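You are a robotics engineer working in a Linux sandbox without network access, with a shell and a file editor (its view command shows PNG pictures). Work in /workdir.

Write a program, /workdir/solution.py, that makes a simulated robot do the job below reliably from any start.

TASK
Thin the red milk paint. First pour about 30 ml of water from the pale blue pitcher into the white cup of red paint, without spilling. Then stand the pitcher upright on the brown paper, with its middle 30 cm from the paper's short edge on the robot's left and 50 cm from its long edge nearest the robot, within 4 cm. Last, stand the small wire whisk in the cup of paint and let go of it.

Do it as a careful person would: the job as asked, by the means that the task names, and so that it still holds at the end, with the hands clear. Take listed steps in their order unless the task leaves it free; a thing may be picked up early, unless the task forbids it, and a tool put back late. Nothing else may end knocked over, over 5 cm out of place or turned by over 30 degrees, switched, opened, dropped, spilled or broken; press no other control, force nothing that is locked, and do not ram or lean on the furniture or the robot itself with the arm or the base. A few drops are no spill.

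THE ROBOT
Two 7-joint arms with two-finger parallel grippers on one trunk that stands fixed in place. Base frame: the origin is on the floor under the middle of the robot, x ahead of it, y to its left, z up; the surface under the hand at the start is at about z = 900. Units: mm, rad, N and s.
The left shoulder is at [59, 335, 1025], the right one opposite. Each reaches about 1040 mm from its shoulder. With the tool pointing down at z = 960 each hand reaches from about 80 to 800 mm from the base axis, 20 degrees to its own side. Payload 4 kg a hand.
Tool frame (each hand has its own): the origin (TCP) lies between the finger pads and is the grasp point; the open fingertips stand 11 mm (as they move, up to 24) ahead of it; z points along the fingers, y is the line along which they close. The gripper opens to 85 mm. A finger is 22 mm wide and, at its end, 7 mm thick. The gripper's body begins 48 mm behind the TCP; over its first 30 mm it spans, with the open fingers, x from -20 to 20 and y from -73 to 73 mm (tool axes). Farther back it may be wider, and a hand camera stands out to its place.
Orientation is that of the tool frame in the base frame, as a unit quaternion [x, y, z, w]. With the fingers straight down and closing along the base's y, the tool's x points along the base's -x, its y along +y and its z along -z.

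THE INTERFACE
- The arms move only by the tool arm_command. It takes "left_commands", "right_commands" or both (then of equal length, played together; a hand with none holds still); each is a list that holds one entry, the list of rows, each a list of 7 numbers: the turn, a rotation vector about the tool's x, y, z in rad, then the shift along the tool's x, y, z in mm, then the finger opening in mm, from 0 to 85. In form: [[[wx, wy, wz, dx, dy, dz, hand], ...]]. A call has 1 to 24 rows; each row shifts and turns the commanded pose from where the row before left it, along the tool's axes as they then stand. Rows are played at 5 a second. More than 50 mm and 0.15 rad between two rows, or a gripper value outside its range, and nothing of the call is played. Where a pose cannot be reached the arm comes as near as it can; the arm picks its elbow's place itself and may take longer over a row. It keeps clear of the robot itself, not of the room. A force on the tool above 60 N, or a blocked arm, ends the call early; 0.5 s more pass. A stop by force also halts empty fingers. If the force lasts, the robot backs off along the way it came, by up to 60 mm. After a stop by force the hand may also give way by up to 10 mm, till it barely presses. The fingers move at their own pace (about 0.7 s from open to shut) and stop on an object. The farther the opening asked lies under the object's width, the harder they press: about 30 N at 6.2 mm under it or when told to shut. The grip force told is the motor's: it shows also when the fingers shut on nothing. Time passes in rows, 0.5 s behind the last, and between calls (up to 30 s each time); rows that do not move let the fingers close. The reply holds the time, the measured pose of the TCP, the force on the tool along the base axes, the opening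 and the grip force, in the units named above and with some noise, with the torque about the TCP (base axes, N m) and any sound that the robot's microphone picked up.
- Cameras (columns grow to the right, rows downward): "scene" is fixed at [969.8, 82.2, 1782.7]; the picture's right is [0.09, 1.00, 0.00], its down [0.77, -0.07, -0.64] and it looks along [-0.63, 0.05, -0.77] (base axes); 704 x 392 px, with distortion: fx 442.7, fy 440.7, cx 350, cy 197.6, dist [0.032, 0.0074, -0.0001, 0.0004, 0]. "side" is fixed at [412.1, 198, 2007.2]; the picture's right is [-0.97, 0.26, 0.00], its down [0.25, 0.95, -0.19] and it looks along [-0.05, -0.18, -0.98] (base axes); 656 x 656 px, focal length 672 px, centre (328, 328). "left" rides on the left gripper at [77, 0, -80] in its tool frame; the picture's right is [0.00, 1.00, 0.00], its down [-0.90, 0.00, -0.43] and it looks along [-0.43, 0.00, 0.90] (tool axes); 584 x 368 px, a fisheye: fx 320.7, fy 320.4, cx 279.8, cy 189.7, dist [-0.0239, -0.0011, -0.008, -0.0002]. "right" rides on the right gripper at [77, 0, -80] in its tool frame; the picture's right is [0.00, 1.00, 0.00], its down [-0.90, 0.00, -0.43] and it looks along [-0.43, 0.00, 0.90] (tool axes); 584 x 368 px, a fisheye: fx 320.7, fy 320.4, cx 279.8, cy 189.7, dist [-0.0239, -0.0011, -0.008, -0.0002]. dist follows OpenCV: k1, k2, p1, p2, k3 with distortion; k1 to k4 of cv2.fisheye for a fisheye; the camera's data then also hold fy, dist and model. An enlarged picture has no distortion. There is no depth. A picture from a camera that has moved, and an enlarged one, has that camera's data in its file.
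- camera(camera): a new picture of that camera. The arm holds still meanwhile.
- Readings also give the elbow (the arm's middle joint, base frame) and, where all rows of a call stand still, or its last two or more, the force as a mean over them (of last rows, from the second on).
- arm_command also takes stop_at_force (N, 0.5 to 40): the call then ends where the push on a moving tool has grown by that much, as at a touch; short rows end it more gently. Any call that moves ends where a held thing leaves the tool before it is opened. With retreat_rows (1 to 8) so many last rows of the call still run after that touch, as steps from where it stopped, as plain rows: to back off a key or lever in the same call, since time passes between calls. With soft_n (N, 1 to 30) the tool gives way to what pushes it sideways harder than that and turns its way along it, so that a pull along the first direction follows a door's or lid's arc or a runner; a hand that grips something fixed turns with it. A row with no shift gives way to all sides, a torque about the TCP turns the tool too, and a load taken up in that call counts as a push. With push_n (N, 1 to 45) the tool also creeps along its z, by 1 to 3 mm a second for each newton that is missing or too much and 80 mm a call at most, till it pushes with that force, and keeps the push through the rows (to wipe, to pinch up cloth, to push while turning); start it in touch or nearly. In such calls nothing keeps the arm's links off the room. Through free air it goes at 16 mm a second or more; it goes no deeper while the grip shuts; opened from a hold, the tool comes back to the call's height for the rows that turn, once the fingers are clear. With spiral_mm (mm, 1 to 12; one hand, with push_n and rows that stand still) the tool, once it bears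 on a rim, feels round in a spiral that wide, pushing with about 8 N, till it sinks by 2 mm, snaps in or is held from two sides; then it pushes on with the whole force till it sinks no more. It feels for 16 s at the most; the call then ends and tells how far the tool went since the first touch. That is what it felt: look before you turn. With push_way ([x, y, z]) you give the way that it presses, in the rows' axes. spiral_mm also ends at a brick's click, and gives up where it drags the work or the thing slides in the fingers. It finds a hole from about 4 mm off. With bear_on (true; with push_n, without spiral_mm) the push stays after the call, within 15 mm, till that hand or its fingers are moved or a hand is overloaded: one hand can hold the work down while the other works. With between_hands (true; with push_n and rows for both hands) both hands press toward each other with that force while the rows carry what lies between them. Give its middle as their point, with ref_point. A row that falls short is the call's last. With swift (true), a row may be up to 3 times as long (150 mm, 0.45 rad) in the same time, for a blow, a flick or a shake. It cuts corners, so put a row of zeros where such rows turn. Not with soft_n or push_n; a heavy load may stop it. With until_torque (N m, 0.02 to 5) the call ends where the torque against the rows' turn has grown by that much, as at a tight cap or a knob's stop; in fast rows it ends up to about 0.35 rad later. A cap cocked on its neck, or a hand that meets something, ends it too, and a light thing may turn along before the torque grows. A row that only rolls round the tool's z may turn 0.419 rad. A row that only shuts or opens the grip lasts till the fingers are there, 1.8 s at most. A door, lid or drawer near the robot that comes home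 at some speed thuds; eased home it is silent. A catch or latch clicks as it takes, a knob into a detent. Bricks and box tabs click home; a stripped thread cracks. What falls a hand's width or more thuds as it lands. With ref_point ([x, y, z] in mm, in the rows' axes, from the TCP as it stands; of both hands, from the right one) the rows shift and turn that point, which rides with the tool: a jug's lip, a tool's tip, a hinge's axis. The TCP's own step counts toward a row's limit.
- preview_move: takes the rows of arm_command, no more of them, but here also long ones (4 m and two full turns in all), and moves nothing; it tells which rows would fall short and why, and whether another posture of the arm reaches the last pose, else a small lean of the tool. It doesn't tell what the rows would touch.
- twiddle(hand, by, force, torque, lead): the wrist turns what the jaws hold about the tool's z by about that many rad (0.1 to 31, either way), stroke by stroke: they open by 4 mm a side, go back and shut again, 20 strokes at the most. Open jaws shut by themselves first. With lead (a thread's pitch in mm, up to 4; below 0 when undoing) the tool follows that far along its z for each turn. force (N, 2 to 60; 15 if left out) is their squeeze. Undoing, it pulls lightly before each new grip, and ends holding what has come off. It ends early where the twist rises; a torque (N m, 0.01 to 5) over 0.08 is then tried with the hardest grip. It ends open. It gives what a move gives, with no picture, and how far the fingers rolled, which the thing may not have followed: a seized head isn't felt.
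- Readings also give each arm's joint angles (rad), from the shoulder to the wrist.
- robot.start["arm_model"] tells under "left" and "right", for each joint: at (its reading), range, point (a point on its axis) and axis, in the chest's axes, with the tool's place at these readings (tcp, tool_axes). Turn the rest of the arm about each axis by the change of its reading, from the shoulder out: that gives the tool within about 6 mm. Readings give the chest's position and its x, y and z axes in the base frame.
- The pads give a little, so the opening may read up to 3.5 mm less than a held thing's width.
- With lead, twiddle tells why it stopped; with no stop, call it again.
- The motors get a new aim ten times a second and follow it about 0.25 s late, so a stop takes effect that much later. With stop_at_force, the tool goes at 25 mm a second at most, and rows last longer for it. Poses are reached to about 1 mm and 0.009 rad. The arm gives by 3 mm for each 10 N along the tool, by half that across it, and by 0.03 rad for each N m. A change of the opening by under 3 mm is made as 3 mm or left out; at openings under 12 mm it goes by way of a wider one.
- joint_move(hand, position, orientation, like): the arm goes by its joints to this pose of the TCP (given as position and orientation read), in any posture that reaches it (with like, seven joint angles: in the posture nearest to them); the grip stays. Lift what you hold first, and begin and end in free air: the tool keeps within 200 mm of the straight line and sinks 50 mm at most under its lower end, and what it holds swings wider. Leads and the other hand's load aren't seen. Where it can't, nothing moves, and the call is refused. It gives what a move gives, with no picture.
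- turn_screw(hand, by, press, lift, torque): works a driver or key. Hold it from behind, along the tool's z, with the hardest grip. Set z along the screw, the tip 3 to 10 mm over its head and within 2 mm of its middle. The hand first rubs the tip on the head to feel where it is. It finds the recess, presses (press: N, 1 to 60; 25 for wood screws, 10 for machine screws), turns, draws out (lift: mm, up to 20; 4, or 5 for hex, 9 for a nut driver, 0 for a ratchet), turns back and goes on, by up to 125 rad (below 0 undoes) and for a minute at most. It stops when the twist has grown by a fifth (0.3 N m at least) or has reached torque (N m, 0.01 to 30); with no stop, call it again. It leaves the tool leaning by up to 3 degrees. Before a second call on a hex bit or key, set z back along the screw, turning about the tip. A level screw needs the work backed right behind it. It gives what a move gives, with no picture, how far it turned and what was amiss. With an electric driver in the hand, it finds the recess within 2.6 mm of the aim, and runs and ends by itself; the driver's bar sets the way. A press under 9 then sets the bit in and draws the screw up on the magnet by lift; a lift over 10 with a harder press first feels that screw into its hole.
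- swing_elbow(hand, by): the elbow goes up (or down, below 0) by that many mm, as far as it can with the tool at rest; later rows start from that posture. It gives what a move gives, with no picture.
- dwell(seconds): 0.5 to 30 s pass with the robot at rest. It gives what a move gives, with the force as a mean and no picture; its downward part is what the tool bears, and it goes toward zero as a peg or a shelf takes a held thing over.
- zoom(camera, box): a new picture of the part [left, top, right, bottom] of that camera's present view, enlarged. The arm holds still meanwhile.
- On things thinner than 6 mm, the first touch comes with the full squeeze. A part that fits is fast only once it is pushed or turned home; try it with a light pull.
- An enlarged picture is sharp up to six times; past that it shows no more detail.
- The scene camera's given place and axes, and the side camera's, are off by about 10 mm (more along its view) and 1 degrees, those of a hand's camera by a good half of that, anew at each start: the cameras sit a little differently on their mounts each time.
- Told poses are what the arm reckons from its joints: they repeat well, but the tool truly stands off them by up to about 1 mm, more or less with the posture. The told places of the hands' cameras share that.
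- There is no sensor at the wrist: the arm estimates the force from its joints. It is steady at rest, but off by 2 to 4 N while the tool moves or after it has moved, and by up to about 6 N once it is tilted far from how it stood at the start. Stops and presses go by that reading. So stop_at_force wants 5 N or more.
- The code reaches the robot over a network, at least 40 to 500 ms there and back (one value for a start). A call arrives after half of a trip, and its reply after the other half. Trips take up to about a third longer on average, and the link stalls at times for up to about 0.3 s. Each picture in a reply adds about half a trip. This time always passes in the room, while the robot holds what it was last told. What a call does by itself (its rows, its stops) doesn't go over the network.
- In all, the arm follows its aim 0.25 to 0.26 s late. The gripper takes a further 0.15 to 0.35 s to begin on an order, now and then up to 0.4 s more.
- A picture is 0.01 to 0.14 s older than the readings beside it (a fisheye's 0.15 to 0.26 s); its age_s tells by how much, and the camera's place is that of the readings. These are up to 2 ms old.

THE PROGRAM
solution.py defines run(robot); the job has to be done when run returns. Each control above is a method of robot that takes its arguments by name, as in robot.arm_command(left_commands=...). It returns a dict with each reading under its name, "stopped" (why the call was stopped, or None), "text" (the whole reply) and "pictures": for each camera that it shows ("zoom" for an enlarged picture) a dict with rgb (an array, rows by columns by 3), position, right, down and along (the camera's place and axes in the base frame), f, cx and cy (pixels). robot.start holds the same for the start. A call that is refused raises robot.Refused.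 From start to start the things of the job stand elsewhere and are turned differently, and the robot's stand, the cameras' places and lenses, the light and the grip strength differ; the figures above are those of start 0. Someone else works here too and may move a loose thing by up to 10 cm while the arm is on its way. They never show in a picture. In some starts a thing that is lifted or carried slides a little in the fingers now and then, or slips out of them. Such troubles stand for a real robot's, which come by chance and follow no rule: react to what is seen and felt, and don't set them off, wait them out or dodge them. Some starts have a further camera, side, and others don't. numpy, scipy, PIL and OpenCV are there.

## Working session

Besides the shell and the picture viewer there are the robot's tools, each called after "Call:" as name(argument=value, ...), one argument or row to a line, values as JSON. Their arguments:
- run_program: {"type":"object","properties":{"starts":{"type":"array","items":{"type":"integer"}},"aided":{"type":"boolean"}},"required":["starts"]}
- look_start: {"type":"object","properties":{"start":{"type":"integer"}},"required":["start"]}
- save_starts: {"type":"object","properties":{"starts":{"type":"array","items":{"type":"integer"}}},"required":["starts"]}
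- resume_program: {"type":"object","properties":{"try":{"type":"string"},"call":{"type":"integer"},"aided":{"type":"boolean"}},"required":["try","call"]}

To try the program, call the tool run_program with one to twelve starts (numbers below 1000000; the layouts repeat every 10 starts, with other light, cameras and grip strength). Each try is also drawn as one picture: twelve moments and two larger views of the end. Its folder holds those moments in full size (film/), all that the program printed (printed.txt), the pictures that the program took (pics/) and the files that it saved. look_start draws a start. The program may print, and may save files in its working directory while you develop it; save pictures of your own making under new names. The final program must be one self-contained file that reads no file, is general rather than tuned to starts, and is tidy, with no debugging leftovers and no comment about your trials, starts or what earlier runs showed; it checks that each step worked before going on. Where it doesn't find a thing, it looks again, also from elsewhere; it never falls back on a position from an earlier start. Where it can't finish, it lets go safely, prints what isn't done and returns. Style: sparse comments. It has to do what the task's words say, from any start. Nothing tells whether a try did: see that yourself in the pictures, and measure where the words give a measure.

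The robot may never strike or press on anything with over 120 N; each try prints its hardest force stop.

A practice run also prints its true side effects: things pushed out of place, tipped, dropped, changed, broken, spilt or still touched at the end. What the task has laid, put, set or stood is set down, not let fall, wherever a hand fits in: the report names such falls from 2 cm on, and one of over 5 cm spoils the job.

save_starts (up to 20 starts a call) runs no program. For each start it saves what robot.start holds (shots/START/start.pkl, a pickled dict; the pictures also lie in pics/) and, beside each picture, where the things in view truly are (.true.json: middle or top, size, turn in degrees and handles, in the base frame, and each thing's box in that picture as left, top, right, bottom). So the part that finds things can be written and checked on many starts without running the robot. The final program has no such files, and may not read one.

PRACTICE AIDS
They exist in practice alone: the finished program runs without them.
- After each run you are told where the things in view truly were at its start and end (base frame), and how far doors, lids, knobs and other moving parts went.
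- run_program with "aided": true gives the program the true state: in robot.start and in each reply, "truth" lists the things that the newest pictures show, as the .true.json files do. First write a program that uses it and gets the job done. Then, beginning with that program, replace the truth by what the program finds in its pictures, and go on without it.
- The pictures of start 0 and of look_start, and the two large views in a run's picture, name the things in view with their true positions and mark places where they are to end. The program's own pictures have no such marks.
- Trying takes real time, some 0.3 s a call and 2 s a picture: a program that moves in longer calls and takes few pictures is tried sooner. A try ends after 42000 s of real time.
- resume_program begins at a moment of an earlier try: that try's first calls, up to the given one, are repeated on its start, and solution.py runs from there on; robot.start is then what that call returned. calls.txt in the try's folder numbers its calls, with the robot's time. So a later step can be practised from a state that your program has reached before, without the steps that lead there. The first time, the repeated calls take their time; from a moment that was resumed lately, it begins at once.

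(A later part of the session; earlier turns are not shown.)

```bash
cd /workdir && md5sum solution.py old/solution_final_f.py && wc -l solution.py src/*.py && cat src/e_job.py
```

```text
455fb49592e9339d150991dcc6436669  solution.py
455fb49592e9339d150991dcc6436669  old/solution_final_f.py
  1719 solution.py
   324 src/a_base.py
    92 src/b_view.py
    69 src/c1_calib.py
   158 src/c2_colour.py
   159 src/c3_find.py
   282 src/d_plan.py
   635 src/e_job.py
  3438 total


# ---------------------------------------------------------------- the job

# Where the hand cameras go to see the table: hand, camera place, point looked at, roll in degrees.
STATIONS = [("right", (400, -40, 1300), (380, -170), 110), ("right", (300, -200, 1350), (280, -170), 130),
            ("right", (370, -200, 1360), (420, -160), 180), ("right", (400, -400, 1310), (400, -200), -110),
            ("right", (430, -620, 1250), (450, -380), -110),
            ("left", (420, 450, 1310), (480, 270), 110), ("left", (400, 230, 1360), (520, 230), 180),
            ("left", (400, 70, 1300), (480, 260), -110), ("left", (300, 400, 1350), (450, 400), 180)]
ASIDE = np.array([-90, 150, 0])
LEANS = rad(np.stack(combinations([0, -10, 10, -22, 22], [0, -10, 10, -22, 22], 0), -1))
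SLIDES = [(0, 0), (0, -10), (0, 10), (0, -20), (0, 20), (12, 0), (24, 0)]  # of the pitcher in the fingers, mm and degrees
PRESS_N = 20.0
RELIEF = 20.0  # how far the pressing hand rises to be free of the cup
ML_PER_MM = 7.1
ML_PER_RAD = 1100.0  # what the pitcher gives in the end for a tilt past the brink
ML_AHEAD = 14.0  # the tilt is set for this much more than is wanted, to keep the stream brisk
ML_LATE = 2.0  # what still runs out as the pitcher is tipped back
DRAIN_S = 3.5
# A still, a stirred and a churning surface: ml that it reads too low, its scatter, and the odds that it looks uneven.
SURFACES = np.array([[0, 1, 0.04], [4, 2, 0.1], [11, 5.5, 0.6]])


class Gauge:
    """Tells by the liquid's edge on the cup's far wall how much has come into the cup."""

    def __init__(self, body, hand, cup, bearing):
        self.body, self.hand, self.cup = body, hand, cup
        self.facing = bearing + np.pi + rad(np.arange(-45, 46, 9.0))
        wall = place_of(cup) + 48 * heading(self.facing)
        self.box = body.look(hand).box_round(np.r_[wall + 22 * UP, wall + 64 * UP], 15)
        view = body.zoom(hand, self.box)
        rough = np.median(paint_levels(view, cup, self.facing, np.full(len(wall), 22.0), 40))
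        self.base = paint_levels(view, cup, self.facing, np.full(len(wall), rough - 5), 10)
        if abs(np.median(self.base) - rough) > 2 or np.median(np.abs(np.diff(self.base))) > 1.2:
            raise Again("the paint's level is not to be seen")

    def read(self):
        """Millilitres added, and whether the surface is uneven."""
        levels = paint_levels(self.body.zoom(self.hand, self.box), self.cup, self.facing, self.base - 4, 15)
        added = (levels - self.base) * ML_PER_MM
        return np.median(added), np.median(np.abs(added - np.median(added))) > 2.5


class Stream:
    """Reckons what has left the pitcher for many guesses at its brink and pace, and weighs them by the gauge."""

    def __init__(self):
        self.brink, self.pace, self.churns = combinations(rad(np.arange(52, 88, 0.05)), np.linspace(-0.4, 0.4, 5), [0, 1])
        self.misfit = 0.5 * ((self.brink - rad(66)) / rad(6)) ** 2 + 0.5 * (self.pace / 0.2) ** 2 + 1.2 * self.churns
        self.out = np.zeros(len(self.brink))
        self.since = self.tilt = 0.0
        self.pauses = 0

    def after(self, seconds):
        due = np.maximum(ML_PER_RAD * (self.tilt - self.brink) - self.out, 0)
        return self.out + due * (1 - np.exp(-seconds * np.exp(self.pace) / DRAIN_S))

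    def tilted(self, now, tilt):
        self.out, self.since, self.tilt = self.after(now - self.since), now, tilt

    def weigh(self, seconds, reading, uneven):
        unseen, scatter, odds = SURFACES[(self.tilt > self.brink - rad(0.6)) * (1 + self.churns)].T
        off = (self.after(seconds) - unseen - reading) / scatter
        self.misfit += np.log(scatter * (1 + off ** 2) / (odds if uneven else 1 - odds))

    def settle(self, amount):
        either_way = self.misfit.reshape(-1, 2).min(1).repeat(2)
        self.misfit = 0.3 * either_way + 1.2 * self.churns + 0.5 * ((self.out - amount) / 2) ** 2
        self.out[:] = amount
        self.pauses += 1

    def likely(self, values, share=0.5):
        order = np.argsort(values)
        weights = np.cumsum(np.exp(self.misfit.min() - self.misfit[order]))
        return values[order[np.searchsorted(weights, share * weights[-1])]]


class Job:
    def __init__(self, robot):
        self.body = Body(robot)
        self.fixed = Room(180.0)
        self.at, self.stand = {}, None
        self.worker, self.holder = HANDS
        self.held = self.taken = self.grip = self.width = self.tilt = self.hold = self.unloaded = None
        self.poured, self.misses = 0.0, collections.Counter()

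    # ------------------------------------------------------------ getting about

    def room(self, hand, *left_out):
        """What this hand has to keep off; without a hand, neither arm is in it."""
        room = self.fixed.beside(self.body.frame, np.full(len(self.body.frame), 48))
        if hand:
            room = room.beside(self.body.balls(other(hand)), BALL_RADII)
        for name in self.at.keys() - {self.held, *left_out}:
            room = room.including(name, self.at[name])
        return room

    def travel(self, hand, ways):
        """Goes by the joints to the entry posture of the best way that can be got to; gives that way, or None."""
        body, arm, room = self.body, self.body.arms[hand], self.room(hand)
        t = np.linspace(0, 1, 10)[:, None, None]
        ways = Ways(ways, cost=ways.cost + 0.04 * norm(ways.entry - body.joints(hand))).best(8)
        for k, goal in enumerate(ways.entry):
            start = body.joints(hand)
            vias = (start + goal) / 2 + arm.rng.normal(size=(80, 7)) * np.linspace(0, 0.7, 80)[:, None]
            vias = np.clip(vias, arm.low + 0.1, arm.high - 0.1)
            balls = arm.balls(np.r_[start + t * (vias - start), vias + t * (goal - vias)].reshape(-1, 7))
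            gaps = np.minimum(arm.own_gap(balls), room.gap(balls[:, 3:], BALL_RADII[3:]) - 10).reshape(20, -1)
            need = np.minimum(30, np.minimum(gaps[0, 0] + 6 * np.arange(20), gaps[-1, 0] + 6 * np.arange(20)[::-1]) - 3)
            clear = np.flatnonzero((gaps >= need[:, None]).all(0))
            if len(clear):
                via = vias[clear[0]]
                if clear[0] == 0 and body.jump(hand, goal) or all(
                        body.jump(hand, q) for q in ((start + via) / 2, via, (via + goal) / 2, goal)):
                    return ways(k)
        return None

    def visit(self, hand, poses):
        arm = self.body.arms[hand]
        q, _ = arm.postures(poses, self.body.joints(hand), max(8, 72 // len(poses)))
        return self.travel(hand, Ways(entry=q, ease=ease_of(arm, q, self.room(hand), 85), cost=np.zeros(len(q)))) is not None

    def rest(self, hand):
        place = [300, 1.25 * self.body.arms[hand].shoulder[1], TABLE + 340]
        return self.visit(hand, pose(place, about("z", rad(np.arange(0, 360, 45.0))) @ about("y", np.pi)))

    def move(self, hand, waypoints, step, **options):
        """A move that is stopped is taken back to the last waypoint passed."""
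        passed = np.concatenate([self.body.tool(hand)[None], np.reshape(waypoints, (-1, 4, 4))])
        stopped = self.body.follow(hand, waypoints, step, **options)
        self.check_grip()
        if stopped:
            distances = norm(place_of(passed) - place_of(self.body.tool(hand)))
            self.body.follow(hand, passed[max(distances.argmin() - 1, 0)], 8, turn=0.04)
            raise Again(f"the {hand} arm stopped: {stopped}")

    def withdraw(self, hand, by, rise=40.0):
        """Back along the fingers, then up; where the arm would fall short, the hand leans as it goes."""
        body, arm = self.body, self.body.arms[hand]
        back = place_of(body.tool(hand) @ pose([0, 0, -by]))
        for goal in [back, back + rise * UP][:1 + (rise > 0)]:
            for spare in (0.05, 0.15, 0.3):
                ends = pose(goal, axes_of(body.tool(hand)) @ rotation(LEANS))
                q, reached = arm.solve(ends, np.tile(body.joints(hand), (len(ends), 1)), 8)
                lack = np.maximum(spare - np.minimum(arm.slack(q), q[:, 3] - 0.2), 0)
                stopped = body.follow(hand, ends[(reached - lack - 0.1 * norm(LEANS)).argmax()], 11, turn=0.07)
                if stopped != OUT_OF_REACH:
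                    break

    # ------------------------------------------------------------ looking

    def look_from(self, hand, eye, target, rolls):
        poses = camera_poses(np.array(eye, float), np.r_[target[:2], TABLE], rad(rolls))
        return [self.body.look(hand)] if self.visit(hand, poses) else []

    def look_over_table(self, hands, shift=(0, 0, 0)):
        views = []
        for hand in hands:
            self.body.set_fingers(hand, 0)
            for _, eye, target, roll in (station for station in STATIONS if station[0] == hand):
                views += self.look_from(hand, np.add(eye, shift), target, roll + np.array([-12, 0, 12]))
            self.rest(hand)
        return views

    def survey(self):
        views = []
        for shift in ((0, 0, 0), (70, 40, -20), (-50, -50, 30)):
            views += self.look_over_table(HANDS, shift)
            calibrate(views, self.body.mount_error)
            found = {name: find(views) for name, find in FIND.items()}
            self.at, self.stand = {name: T for name, T in found.items() if T is not None}, find_stand(views)
            if len(self.at) == len(found) and self.stand is not None:
                break
        missing = [name for name in ("pitcher", "cup") if name not in self.at] + ["paper"] * (self.stand is None)
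        if missing:
            raise Trouble("did not find the " + ", the ".join(missing))
        self.fixed = Room(height_map(views, self.at))
        if place_of(self.at["pitcher"])[1] < place_of(self.at["cup"])[1]:
            self.holder, self.worker = HANDS

    def search(self, hand, name, near):
        """Looks for a thing round a place, and then over the whole table."""
        shoulder = self.body.arms[hand].shoulder * [1, 1, 0]
        out = (near - shoulder) * [1, 1, 0]
        eyes = shoulder + min(norm(out), 440) * heading(np.arctan2(out[1], out[0]) + np.array([-0.3, 0, 0.3])) + (TABLE + 400) * UP
        self.body.set_fingers(hand, 0)
        views = [view for eye in eyes for view in self.look_from(hand, eye, near, np.arange(0, 360, 30.0))]
        T = FIND[name](views) if views else None
        if T is None:
            T = FIND[name](self.look_over_table([h for h in HANDS if self.hold is None or h != self.holder]))
        if T is None:
            raise Trouble(f"did not find the {name}")
        self.at[name] = T

    def confirm(self, hand, name):
        """A last look before a touch; small errors are taken up, and a thing that has been moved is sought anew."""
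        before = self.at[name]
        T = REFIND[name]([self.body.look(hand)], before)
        if T is None or norm(place_of(T) - place_of(before)) > 12:
            self.withdraw(hand, 40)
            self.body.shift(hand, 50 * UP, 20)
            self.search(hand, name, place_of(before))
            raise Again(f"the {name} was not where it had been seen")
        self.at[name] = T

    # ------------------------------------------------------------ holding the cup

    def rated_holds(self, jug):
        """Ways to hold the cup, rated by the room they leave for pouring from this pitcher and for the whisk."""
        body, cup, arm, holder = self.body, self.at["cup"], self.body.arms[self.worker], self.body.arms[self.holder]
        near = body.joints(self.worker)
        if self.hold is None:
            ways = holds(holder, body.joints(self.holder), cup, self.room(None, "cup", "pitcher").including("pitcher", jug))
        else:
            ways = Ways(q=body.joints(self.holder)[None], bearing=self.hold.bearing[None], ease=np.ones(1), cost=np.zeros(1))
        room = self.room(None, "pitcher")
        options = pours(arm, grasps(arm, near, "pitcher", jug, room), jug, cup, self.room(None, "pitcher", "cup"))
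        options = options.best(200, np.c_[options.index, wrap(options.yaw) * 8, options.postures[:, -1, [2, 4]] > 0])
        ways = leaving_room(ways, holder, arm, "pitcher", options)
        return self.rated_for_whisk(ways).best(8)

    def rated_for_whisk(self, ways):
        if "whisk" not in self.at:
            return ways
        arm, room = self.body.arms[self.worker], self.room(None, "pitcher", "whisk")
        options = dips(arm, grasps(arm, self.body.joints(self.worker), "whisk", self.at["whisk"], room), self.at["whisk"], self.at["cup"], room)
        options = options.best(150, np.c_[options.index, options.handle * 8, options.roll * 2])
        return leaving_room(ways, self.body.arms[self.holder], arm, "whisk", options)

    def hold_cup(self, ways):
        """The light cup is held down by its rim while things go into it."""
        body, hand = self.body, self.holder
        if body.opening(hand) < 80:
            body.set_fingers(hand, 85)
        way = self.travel(hand, ways)
        if way is None:
            raise Again("found no way to the cup")
        self.move(hand, [way.ready], 25)
        self.confirm(hand, "cup")
        self.move(hand, [shifted(pressing(self.at["cup"], way.bearing, way.pitch), 24 * UP)], 15)
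        self.confirm(hand, "cup")
        self.hold = way
        self.move(hand, [shifted(pressing(self.at["cup"], way.bearing, way.pitch), 5 * UP)], 6)
        body.wait(0.5)
        self.unloaded = body.force(hand)[2]
        self.press()

    def press(self):
        for _ in range(22):
            if self.body.force(self.holder)[2] - self.unloaded > PRESS_N - 2:
                return self.body.bear_down(self.holder, PRESS_N + self.unloaded)
            self.body.shift(self.holder, -1.5 * UP, 2)
        self.free_cup()
        self.search(self.holder, "cup", place_of(self.at["cup"]))
        raise Again("did not feel the cup")

    def keep_pressing(self):
        if self.body.force(self.holder)[2] - self.unloaded < PRESS_N - 6:
            self.press()

    def free_cup(self, risen=False):
        if self.hold is not None:
            bearing, self.hold = self.hold.bearing, None
            if not risen:
                self.body.shift(self.holder, RELIEF * UP, 4)
            tool = self.body.tool(self.holder)
            self.body.follow(self.holder, [shifted(tool, 8 * UP + 45 * heading(bearing)), shifted(tool, 90 * UP + 70 * heading(bearing))], 10)

    # ------------------------------------------------------------ taking and carrying

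    def grasps_of(self, name):
        hand = self.worker
        if self.held == name:
            return Ways(index=np.zeros(1), q=self.body.joints(hand)[None], grip=self.grip[None], ease=np.ones(1), cost=np.zeros(1))
< truncated lines 289-335 >
...  self.move(hand, [shifted(body.tool(hand), 22 * UP)], 5)
        if self.held is None:
            self.misses[name] += 1
            self.lost(name, place_of(self.at[name]))
        if name == "pitcher":
            self.level_jug()

    def check_grip(self):
        if self.held and abs(self.body.opening(self.worker) - GRIPS[self.held].held) > 0.15 * GRIPS[self.held].held + 3:
            self.lost(self.held, place_of(self.pose_of(self.held)))

    def lost(self, name, near):
        """Lets what the hand has missed or lost come to rest, and looks for it."""
        self.held = None
        self.at[name] = pose(np.r_[near[:2], place_of(self.at[name])[2]], axes_of(self.at[name]))
        self.body.wait(1)
        self.body.set_fingers(self.worker, GRIPS[name].open)
        self.withdraw(self.worker, 80)
        self.body.wait(4)
        self.search(self.worker, name, near)
        raise Again(f"the {name} is not in the hand")

    def see_grip(self):
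        """Finds how the pitcher hangs in the fingers: most likely as it was taken, else as it was last, swung or sunk.
        Before a bluish floor its outline is vague, and only a large slide is believed."""
        view, tool = self.body.look(self.worker), self.body.tool(self.worker)
        guesses = [(self.taken, 0.4, 0.0)]
        for sunk, swing in SLIDES:
            guesses.append((self.grip @ pose([0, 0, -sunk], about("y", rad(swing))), 1.0, 0.06 + abs(swing) / 140 + sunk / 300))
        for name, least in (("blue", 0), ("bluest", 9)):
            fits = []
            for grip, looseness, doubt in guesses:
                shape = [carry(inv(grip), part) for part in JUG]
                T, share = fit_shape([view], name, shape, tool, looseness * np.array([5, 2, 6, 0.06, 0.15, 0.06]))
                if share - doubt > 0.68 and norm(place_of(T) - place_of(tool)) < 15:
                    fits.append((share - doubt, grip @ inv(T) @ tool))
            if fits:
                _, grip = max(fits, key=lambda fit: fit[0])
                if norm(place_of(grip) - place_of(self.grip)) >= least:
                    self.grip = grip
                return

    def mind_grip(self, strictly=True):
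        """A pitcher that has slid in the fingers is set down, to be taken anew; unless strictly, only if it can be at once."""
        slide = inv(self.taken) @ self.grip
        slid = norm(place_of(slide)) > 10 or norm(rotvec(axes_of(slide))) > rad(11) or self.width - self.body.opening(self.worker) > 2.5
        if slid and (strictly or self.place_below() is not None):
            self.put_back(soon=True)
            raise Again("the pitcher slid in the fingers")

    def place_below(self):
        """Where the pitcher in the hand can be stood at once and taken again, or None."""
        T, now = self.at["pitcher"], self.pose_of("pitcher")
        if norm(place_of(now) - place_of(T)) < 50 and norm(turn_between(now, T)) < 0.5:
            return T
        below = np.r_[carry(now, JUG_CENTRE[None])[0, :2], TABLE]
        T = pose(self.spare_spot(below, np.inf), about("z", angles_of(now)[0]))
        route = Ways(path=blend(now, T, 5)[None], ease=np.ones(1), cost=np.zeros(1))
        ways = carried(self.body.arms[self.worker], self.grasps_of("pitcher"), route, self.room(self.worker), "pitcher", 80)
        return T if norm(place_of(T) - below) < 50 and len(ways.ease) else None

    def level_jug(self):
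        self.see_grip()
        self.mind_grip()
        self.move(self.worker, [shifted(self.at["pitcher"], CARRY_HEIGHT * UP) @ self.grip], 6, turn=0.04)

    def carry_jug(self, route, strictly):
        """In stages, with a look at the grip after each."""
        for to_go, stage in zip((2, 1, 0), np.array_split(route, 3)):
            self.move(self.worker, stage @ self.grip, 22, turn=0.08, ease=True)
            self.see_grip()
            if strictly or to_go:
                self.mind_grip(strictly)

    def set_down(self, T):
        """Lowers what is held till the table takes it, and lets go."""
        body, hand, name = self.body, self.worker, self.held
        self.move(hand, [shifted(T, 8 * UP) @ self.grip], 12, turn=0.08)
        body.follow(hand, [shifted(T, -14 * UP) @ self.grip], 2, stop_at_force=8)
        self.held, self.at[name] = None, T
        body.set_fingers(hand, GRIPS[name].held + 10)
        body.set_fingers(hand, GRIPS[name].open)

    def leave_jug(self, T):
        self.set_down(T)
        self.back_off_jug()

    def back_off_jug(self):
        self.withdraw(self.worker, 70, 0)
        self.confirm(self.worker, "pitcher")
        self.withdraw(self.worker, 10)

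    def put_jug(self, way):
        self.carry_jug(way.path[1:-1], strictly=False)
        self.leave_jug(way.path[-1])

    def placing_at(self, spot):
        return lambda ways, jug: placings(self.body.arms[self.worker], ways, jug, spot, self.room(self.worker, "pitcher"))

    def spare_spot(self, near, within=570):
        """A free place on the paper for the pitcher, not too far from the shoulder."""
        spots = self.stand + np.stack(combinations(np.arange(-380, 121, 20.0), np.arange(-500, 221, 20.0), 0), -1)
        free = self.room(self.worker, "pitcher").gap(spots[:, None] + 110 * UP, np.zeros(1)) > 108
        reach = norm((spots - self.body.arms[self.worker].shoulder)[:, :2])
        return spots[(norm(spots - near) + 1e3 * ~free + 3 * np.maximum(reach - within, 0)).argmin()]

    def put_back(self, soon=False):
        if self.held is None:
            return
        T, now = self.at[self.held], self.pose_of(self.held)
        if self.held == "pitcher":
            below = self.place_below()
            if below is T or soon and below is not None:
                return self.leave_jug(below)
            near, aside = self.spare_spot(place_of(now)), self.spare_spot(self.stand + ASIDE)
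            for spot in [near] * soon + [aside, place_of(T), near]:
                ways = self.placing_at(spot)(self.grasps_of("pitcher"), now).best(1)
                if len(ways.ease):
                    return self.put_jug(ways(0))
        self.move(self.worker, [shifted(self.body.tool(self.worker), 70 * UP), shifted(T, 90 * UP) @ self.grip], 15, turn=0.06)
        self.set_down(T)
        self.withdraw(self.worker, 80)

    def slide_jug(self):
        """A pitcher that cannot be lifted where it stands is drawn nearer by its handle."""
        body, hand, seen = self.body, self.worker, self.at["pitcher"]
        way = self.travel(hand, slides(body.arms[hand], body.joints(hand), seen, self.room(hand, "pitcher")))
        if way is None:
            return
        body.set_fingers(hand, 50)
        if self.close_in("pitcher", way.grip):
            body.set_fingers(hand, 26)
            body.set_fingers(hand, 0)
            if body.opening(hand) > 8:
                path = self.at["pitcher"] @ inv(seen) @ way.path
                body.follow(hand, path @ way.grip, 6, turn=0.04, ease=True)
                self.at["pitcher"] = path[norm(place_of(path @ way.grip) - place_of(body.tool(hand))).argmin()]
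            body.set_fingers(hand, 50)
        self.back_off_jug()

    def turn_jug(self, merit):
        """Stands the pitcher another way round, if that makes for a much better pour."""
        plan = self.placing_at(self.spare_spot(self.stand + ASIDE))
        ways = plan(self.grasps_of("pitcher"), self.at["pitcher"])
        if max(ways.top, merit) < -1:
            self.slide_jug()
            raise Again("the pitcher was out of reach")
        ends = ways.best(7, wrap(angles_of(ways.path[:, -1])[0]) / rad(60))
        merits = [self.rated_holds(T).top + 0.3 * own for T, own in zip(ends.path[:, -1], ends.merit)]
        if max(merits, default=-9) > merit + 0.35:
            yaw = angles_of(ends.path[np.argmax(merits), -1])[0]

            def turned(ways, jug):
                ways = plan(ways, jug)
                return ways(np.abs(wrap(angles_of(ways.path[:, -1])[0] - yaw)) < rad(10))

            self.put_jug(self.planned("pitcher", turned))
            return True
        return False

    # ------------------------------------------------------------ the three steps

    def pour(self):
        body, arm = self.body, self.body.arms[self.worker]
        if self.held is None:
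            ways = self.rated_holds(self.at["pitcher"])
            if ways.top < -0.05 and self.turn_jug(ways.top):
                ways = self.rated_holds(self.at["pitcher"])
            if self.hold is not None and ways.top < -1:
                self.free_cup()
                self.rest(self.holder)
                raise Again("the hand on the cup leaves no room to pour")
            if self.hold is None:
                if body.tool(self.worker)[2, 3] < TABLE + 300:
                    self.rest(self.worker)
                self.hold_cup(ways)
        way = self.planned("pitcher", lambda ways, jug: pours(arm, ways, jug, self.at["cup"], self.room(self.worker, "pitcher", "cup")))
        self.carry_jug(way.path[1:1 - len(TILTS)], strictly=True)
        self.keep_pressing()
        self.meter(way.yaw)
        self.see_grip()

    def tip(self, yaw, tilt, speed):
        path = pouring(self.at["cup"], yaw, np.linspace(self.tilt, tilt, 5)) @ self.grip
        self.tilt = tilt
        self.move(self.worker, path[1:], 15, turn=speed, start=path[0])

    def meter(self, yaw):
        """Lets water run, tips back and reads the level at rest, till enough is in."""
        self.tilt, before, start = FIRST_TILT, self.poured, DRY_TILT
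        self.move(self.worker, [pouring(self.at["cup"], yaw, self.tilt) @ self.grip], 5, turn=0.02)
        gauge, stream = Gauge(self.body, self.holder, self.at["cup"], self.hold.bearing), Stream()
        try:
            while self.poured < POUR_ML - 6:
                self.tip(yaw, start, 0.03)
                self.trickle(yaw, gauge, stream, POUR_ML - before)
                reached = self.tilt
                self.tip(yaw, reached - rad(10), 0.06)
                self.body.wait(2.5)
                stream.settle(np.median([gauge.read()[0] for _ in range(3)]))
                self.poured = before + stream.likely(stream.out)
                start = min(reached, stream.likely(stream.brink + stream.out / ML_PER_RAD, 0.1))
        except Again:
            self.poured = max(self.poured, before + stream.likely(stream.after(1)))
            raise
        finally:
            if self.held:
                self.tip(yaw, FIRST_TILT, 0.04)

    def trickle(self, yaw, gauge, stream, wanted):
        """Tilts on and reads the gauge by turns; returns when enough is on its way, or to let churning paint come to rest."""
        beat = 1.0
        while self.tilt < MOST_TILT + rad(10):
            now = self.body.now["time"]
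            stream.tilted(now, angles_of(self.pose_of("pitcher"))[1])
            stream.weigh(beat / 2, *gauge.read())
            if stream.likely(stream.churns) and stream.pauses < 2 and stream.likely(stream.after(beat)) < wanted / 2:
                return stream.tilted(now + beat, 0.0)
            for delay in np.arange(0, 0.8 * beat, 0.1):
                if stream.likely(stream.after(beat + delay)) > wanted - ML_LATE:
                    time.sleep(delay)
                    return stream.tilted(now + beat + delay, 0.0)
            aim = stream.likely(stream.brink, 0.3) + (wanted + ML_AHEAD) / ML_PER_RAD
            self.tip(yaw, self.tilt + np.clip(aim - stream.tilt, rad(0.03), rad(1.05)), 0.03)
            beat = self.body.now["time"] - now
        raise Trouble("the pitcher gives no more water")

    def stand_jug(self):
        inward = unit((self.body.arms[self.worker].shoulder - self.stand) * [1, 1, 0])
        aim = self.stand + 8 * inward

        def plan(ways, jug):
            first = self.placing_at(aim)(ways, jug)
            return first if first.top > 0.1 else self.placing_at(aim + 12 * inward)(ways, jug)

        def off():
            return self.held or norm(carry(self.at["pitcher"], JUG_MIDDLE[None])[0] - aim) > 22

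        if off():
            self.put_jug(self.planned("pitcher", plan))
            self.search(self.worker, "pitcher", self.stand)
        if off():
            raise Again("the pitcher stands off its place")

    def stand_whisk(self):
        body, hand, arm = self.body, self.worker, self.body.arms[self.worker]
        if "whisk" not in self.at:
            self.search(hand, "whisk", place_of(self.at["cup"]))

        def plan(ways, whisk):
            ways = dips(arm, ways, whisk, self.at["cup"], self.room(hand, "whisk"))
            return ways(handle_clears(ways.handle, self.hold.bearing))

        if self.held is None and (self.hold is None or plan(self.grasps_of("whisk"), self.at["whisk"]).top < -1):
            ways = self.rated_for_whisk(holds(body.arms[self.holder], body.joints(self.holder), self.at["cup"], self.room(None, "cup")))
            if not (ways.leaves > -1).any():
                self.search(hand, "whisk", place_of(self.at["whisk"]))
                raise Again("found no way to take the whisk")
            self.free_cup()
            self.rest(hand)
            self.hold_cup(ways(ways.leaves > -1))
        way = self.planned("whisk", plan)
        self.move(hand, way.path[:-2] @ self.grip, 22)
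        self.keep_pressing()
        ran = body.let_go_at(hand, way.path[-2:] @ self.grip, GRIPS["whisk"].open, 40, RELIEF)
        if not body.asked[hand]:
            self.move(hand, way.path[-3] @ self.grip, 8)
            raise Again("the whisk did not go in")
        self.held = None
        del self.at["whisk"]
        if not ran:
            self.withdraw(hand, 40, 0)
        self.free_cup(risen=ran)
        self.withdraw(hand, 30)
        body.set_fingers(hand, 70)
        _, share = fit_shape([body.look(hand)], "red", WHISK_HANDLE, way.path[-1], [8, 12, 8, 0, 0.15, 0.15])
        if share < 0.3:
            self.search(hand, "whisk", place_of(self.at["cup"]))
            raise Again("the whisk did not stay in the cup")

    def clear_off(self):
        self.put_back()
        self.rest(self.worker)
        self.free_cup()
        self.rest(self.holder)


def attempt(step, tries=8):
    for left in range(tries - 1, -1, -1):
        try:
            return step()
        except Again as why:
            if not left:
                raise
            print(f"Trying again: {why}.")


def run(robot):
    job = Job(robot)
    steps = {"find the things": job.survey, "pour the water": job.pour,
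             "stand the pitcher on its place": job.stand_jug, "stand the whisk in the cup": job.stand_whisk}
    try:
        for name, step in list(steps.items()):
            attempt(step)
            del steps[name]
    except Exception as why:
        print(f"Stopped: {why}. Not done: {'; '.join(steps)}.")
    try:
        attempt(job.clear_off, 2)
    except Exception as why:
        print(f"Could not clear the hands: {why}.")
    if not steps:
        print(f"Done, with about {job.poured:.0f} ml poured.")
```

```bash
cd /workdir && sed -n 283,340p src/e_job.py && grep -n "LIFTING_BEND" src/*.py && cat dev/mc.py | head -120
```

```text
        """Takes the thing, if it is not yet in the hand, in a way that suits the plan; gives the best way on from there."""
        if self.held != name:
            ways = plan(self.grasps_of(name), self.at[name])
            for _ in range(2):
                if ways.top < 0.4:
                    ways = max(ways, plan(self.grasps_of(name), self.at[name]), key=lambda ways: ways.top)
            aside = self.spare_spot(self.stand + ASIDE)
            if name == "pitcher" and relay and ways.top < -1 and norm(place_of(self.at[name]) - aside) > 60:
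                self.put_jug(self.planned(name, self.placing_at(aside), False))
                raise Again("the pitcher had to be moved first")
            self.take(name, ways.best(20, ways.entry * 3))
        ways = plan(self.grasps_of(name), self.pose_of(name))
        if ways.top < -1:
            self.put_back()
            raise Again(f"found no way on with the {name}")
        return ways.best(1)(0)

    def close_in(self, name, grip):
        """Brings the open fingers round a thing, looking on the way; tells whether they got there."""
        for back in (GRIPS[name].back, 50):
            self.move(self.worker, [self.at[name] @ grip @ pose([0, 0, -back])], 20)
            self.confirm(self.worker, name)
        goal = self.at[name] @ grip
        self.body.follow(self.worker, [goal], 5, stop_at_force=9)
        return norm(place_of(self.body.tool(self.worker)) - place_of(goal)) < 6

    def take(self, name, ways):
        body, hand, sizes = self.body, self.worker, GRIPS[name]
        way = self.travel(hand, ways)
        if way is None:
            if name == "pitcher":
                self.slide_jug()
            raise Again(f"found no way to the {name}")
        body.set_fingers(hand, sizes.open)
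        if self.close_in(name, way.grip):
            body.set_fingers(hand, sizes.held + 12)
            body.set_fingers(hand, 0)
            self.held = name
            self.grip = self.taken = inv(self.at[name]) @ body.tool(hand)
            self.width = body.opening(hand)
            self.move(hand, [shifted(body.tool(hand), 22 * UP)], 5)
        if self.held is None:
            self.misses[name] += 1
            self.lost(name, place_of(self.at[name]))
        if name == "pitcher":
            self.level_jug()

    def check_grip(self):
        if self.held and abs(self.body.opening(self.worker) - GRIPS[self.held].held) > 0.15 * GRIPS[self.held].held + 3:
            self.lost(self.held, place_of(self.pose_of(self.held)))

    def lost(self, name, near):
        """Lets what the hand has missed or lost come to rest, and looks for it."""
        self.held = None
        self.at[name] = pose(np.r_[near[:2], place_of(self.at[name])[2]], axes_of(self.at[name]))
        self.body.wait(1)
        self.body.set_fingers(self.worker, GRIPS[name].open)
        self.withdraw(self.worker, 80)
src/d_plan.py:14:LIFTING_BEND = 0.55  # with less bend in the elbow, the arm cannot make up for the pitcher's sag
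src/d_plan.py:171:        ways["ease"] = np.minimum(ways.ease, (ways.q[:, 3] - LIFTING_BEND) / 0.2)
import os; os.environ['OMP_NUM_THREADS']=os.environ['OPENBLAS_NUM_THREADS']='1'
exec(open('/workdir/dev/joblib.py').read())
import io,contextlib,multiprocessing as mp
class Kin(Mock):
    def __init__(s):
        Mock.__init__(s,0); s.arms={h:Arm(s.start,h) for h in HANDS}; s.q={h:np.array(s.start[h+'_joint angles']) for h in HANDS}; s.open={h:85. for h in HANDS}; s.j=None; s.notes=[]
    def rep(s,h):
        T=s.arms[h].forward(s.q[h][None])[0][0]
        return {'stopped':None,h+'_position':place_of(T),h+'_orientation':quaternion(axes_of(T)),h+'_joint angles':s.q[h],h+'_opening':s.open[h]}
    def joint_move(s,hand,position,orientation,like): s.q[hand]=np.array(like); return s.rep(hand)
    def dwell(s,seconds): return {'stopped':None}
    def arm_command(s,left_commands=None,right_commands=None,**o):
        if left_commands and right_commands: return {**s.arm_command(left_commands),**s.arm_command(None,right_commands)}
        h='left' if left_commands else 'right'; T=s.arms[h].forward(s.q[h][None])[0][0]
        for r in (left_commands or right_commands)[0]:
            T=T@pose(r[3:6],rotation(np.array(r[:3]))); s.q[h]=s.arms[h].solve(T[None],s.q[h][None],3)[0][0]
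            s.open[h]=r[6] or (60 if T[2,3]>960 else 10)
        return s.rep(h)
Job.confirm=lambda j,h,n:None
Job.see_grip=lambda j:None
Job.check_grip=lambda j:None
Job.mind_grip=lambda j,strictly=True:None
Job.press=Job.keep_pressing=lambda j:None
Job.search=lambda j,*a:None
Body.look=lambda b,h:None
fit_shape=lambda *a:(None,1)
def meter(j,yaw):
    j.tilt=FIRST_TILT; j.tip(yaw,rad(74),.05); j.tip(yaw,FIRST_TILT,.05); j.poured=30
Job.meter=meter
_sd=Job.set_down
def sd(j,T):
    f=j.body.follow; j.body.follow=lambda h,w,st,**o:f(h,[T@j.grip] if 'stop_at_force' in o else w,st); _sd(j,T); del j.body.follow; print('put',end=' ')
Job.set_down=sd
_sl=Job.slide_jug
def sl(j):
    a=j.at['pitcher']; t=time.time(); _sl(j); b=j.at['pitcher']; print('slid',(place_of(b)-place_of(a))[:2].round(),D(angles_of(b)[0]-angles_of(a)[0]),'%.0fs'%(time.time()-t),end=' ')
Job.slide_jug=sl
def layout(k):
    r=np.random.default_rng(k); at,stand,H=R[100]; d=r.integers(-1,2,2)*50; d3=np.r_[d,0]
    H=ndimage.shift(H,d/10,order=0,mode='nearest'); room=Room(H); W=shifted(at['whisk'],d3)
    while True:
        yaw=r.uniform(-np.pi,np.pi); J=pose(np.r_[r.uniform([500,150],[710,340]),TABLE]+d3+19.6*heading(yaw),about('z',yaw)); C=pose(np.r_[r.uniform([190,-235],[530,-115]),TABLE]+d3)
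        if room.including('whisk',W).gap(place_of(C)[None,None]+40*UP,np.zeros(1))>38 and norm(place_of(C)-carry(W,np.array([[x,0,0] for x in(-40,40,110)]))).min()>90: break
    return dict(pitcher=J,cup=C,whisk=W),stand+d3,room,d
def one(k):
    at,stand,room,d=layout(k); t=time.time(); out=io.StringIO()
    def survey(j):
        j.at=dict(at); j.stand=stand; j.fixed=room
        for h in HANDS: j.rest(h)
    Job.survey=survey
    with contextlib.redirect_stdout(out): run(Kin())
    o=out.getvalue().replace('\n',' ').replace('Trying again: ','').replace('Done, with about 30 ml poured.','OK')
    s='%d d%s jug %s %d cup %s %.0fs %s'%(k,d,carry(at['pitcher'],np.array([[-19.6,0,0]]))[0,:2].round(),D(angles_of(at['pitcher'])[0]),place_of(at['cup'])[:2].round(),time.time()-t,o[:110]+' ... '+o[-150:] if len(o)>260 else o)
    print(s,flush=True)
if __name__=='__main__':
    with mp.Pool(2) as p: p.map(one,eval(sys.argv[1]),1)
```

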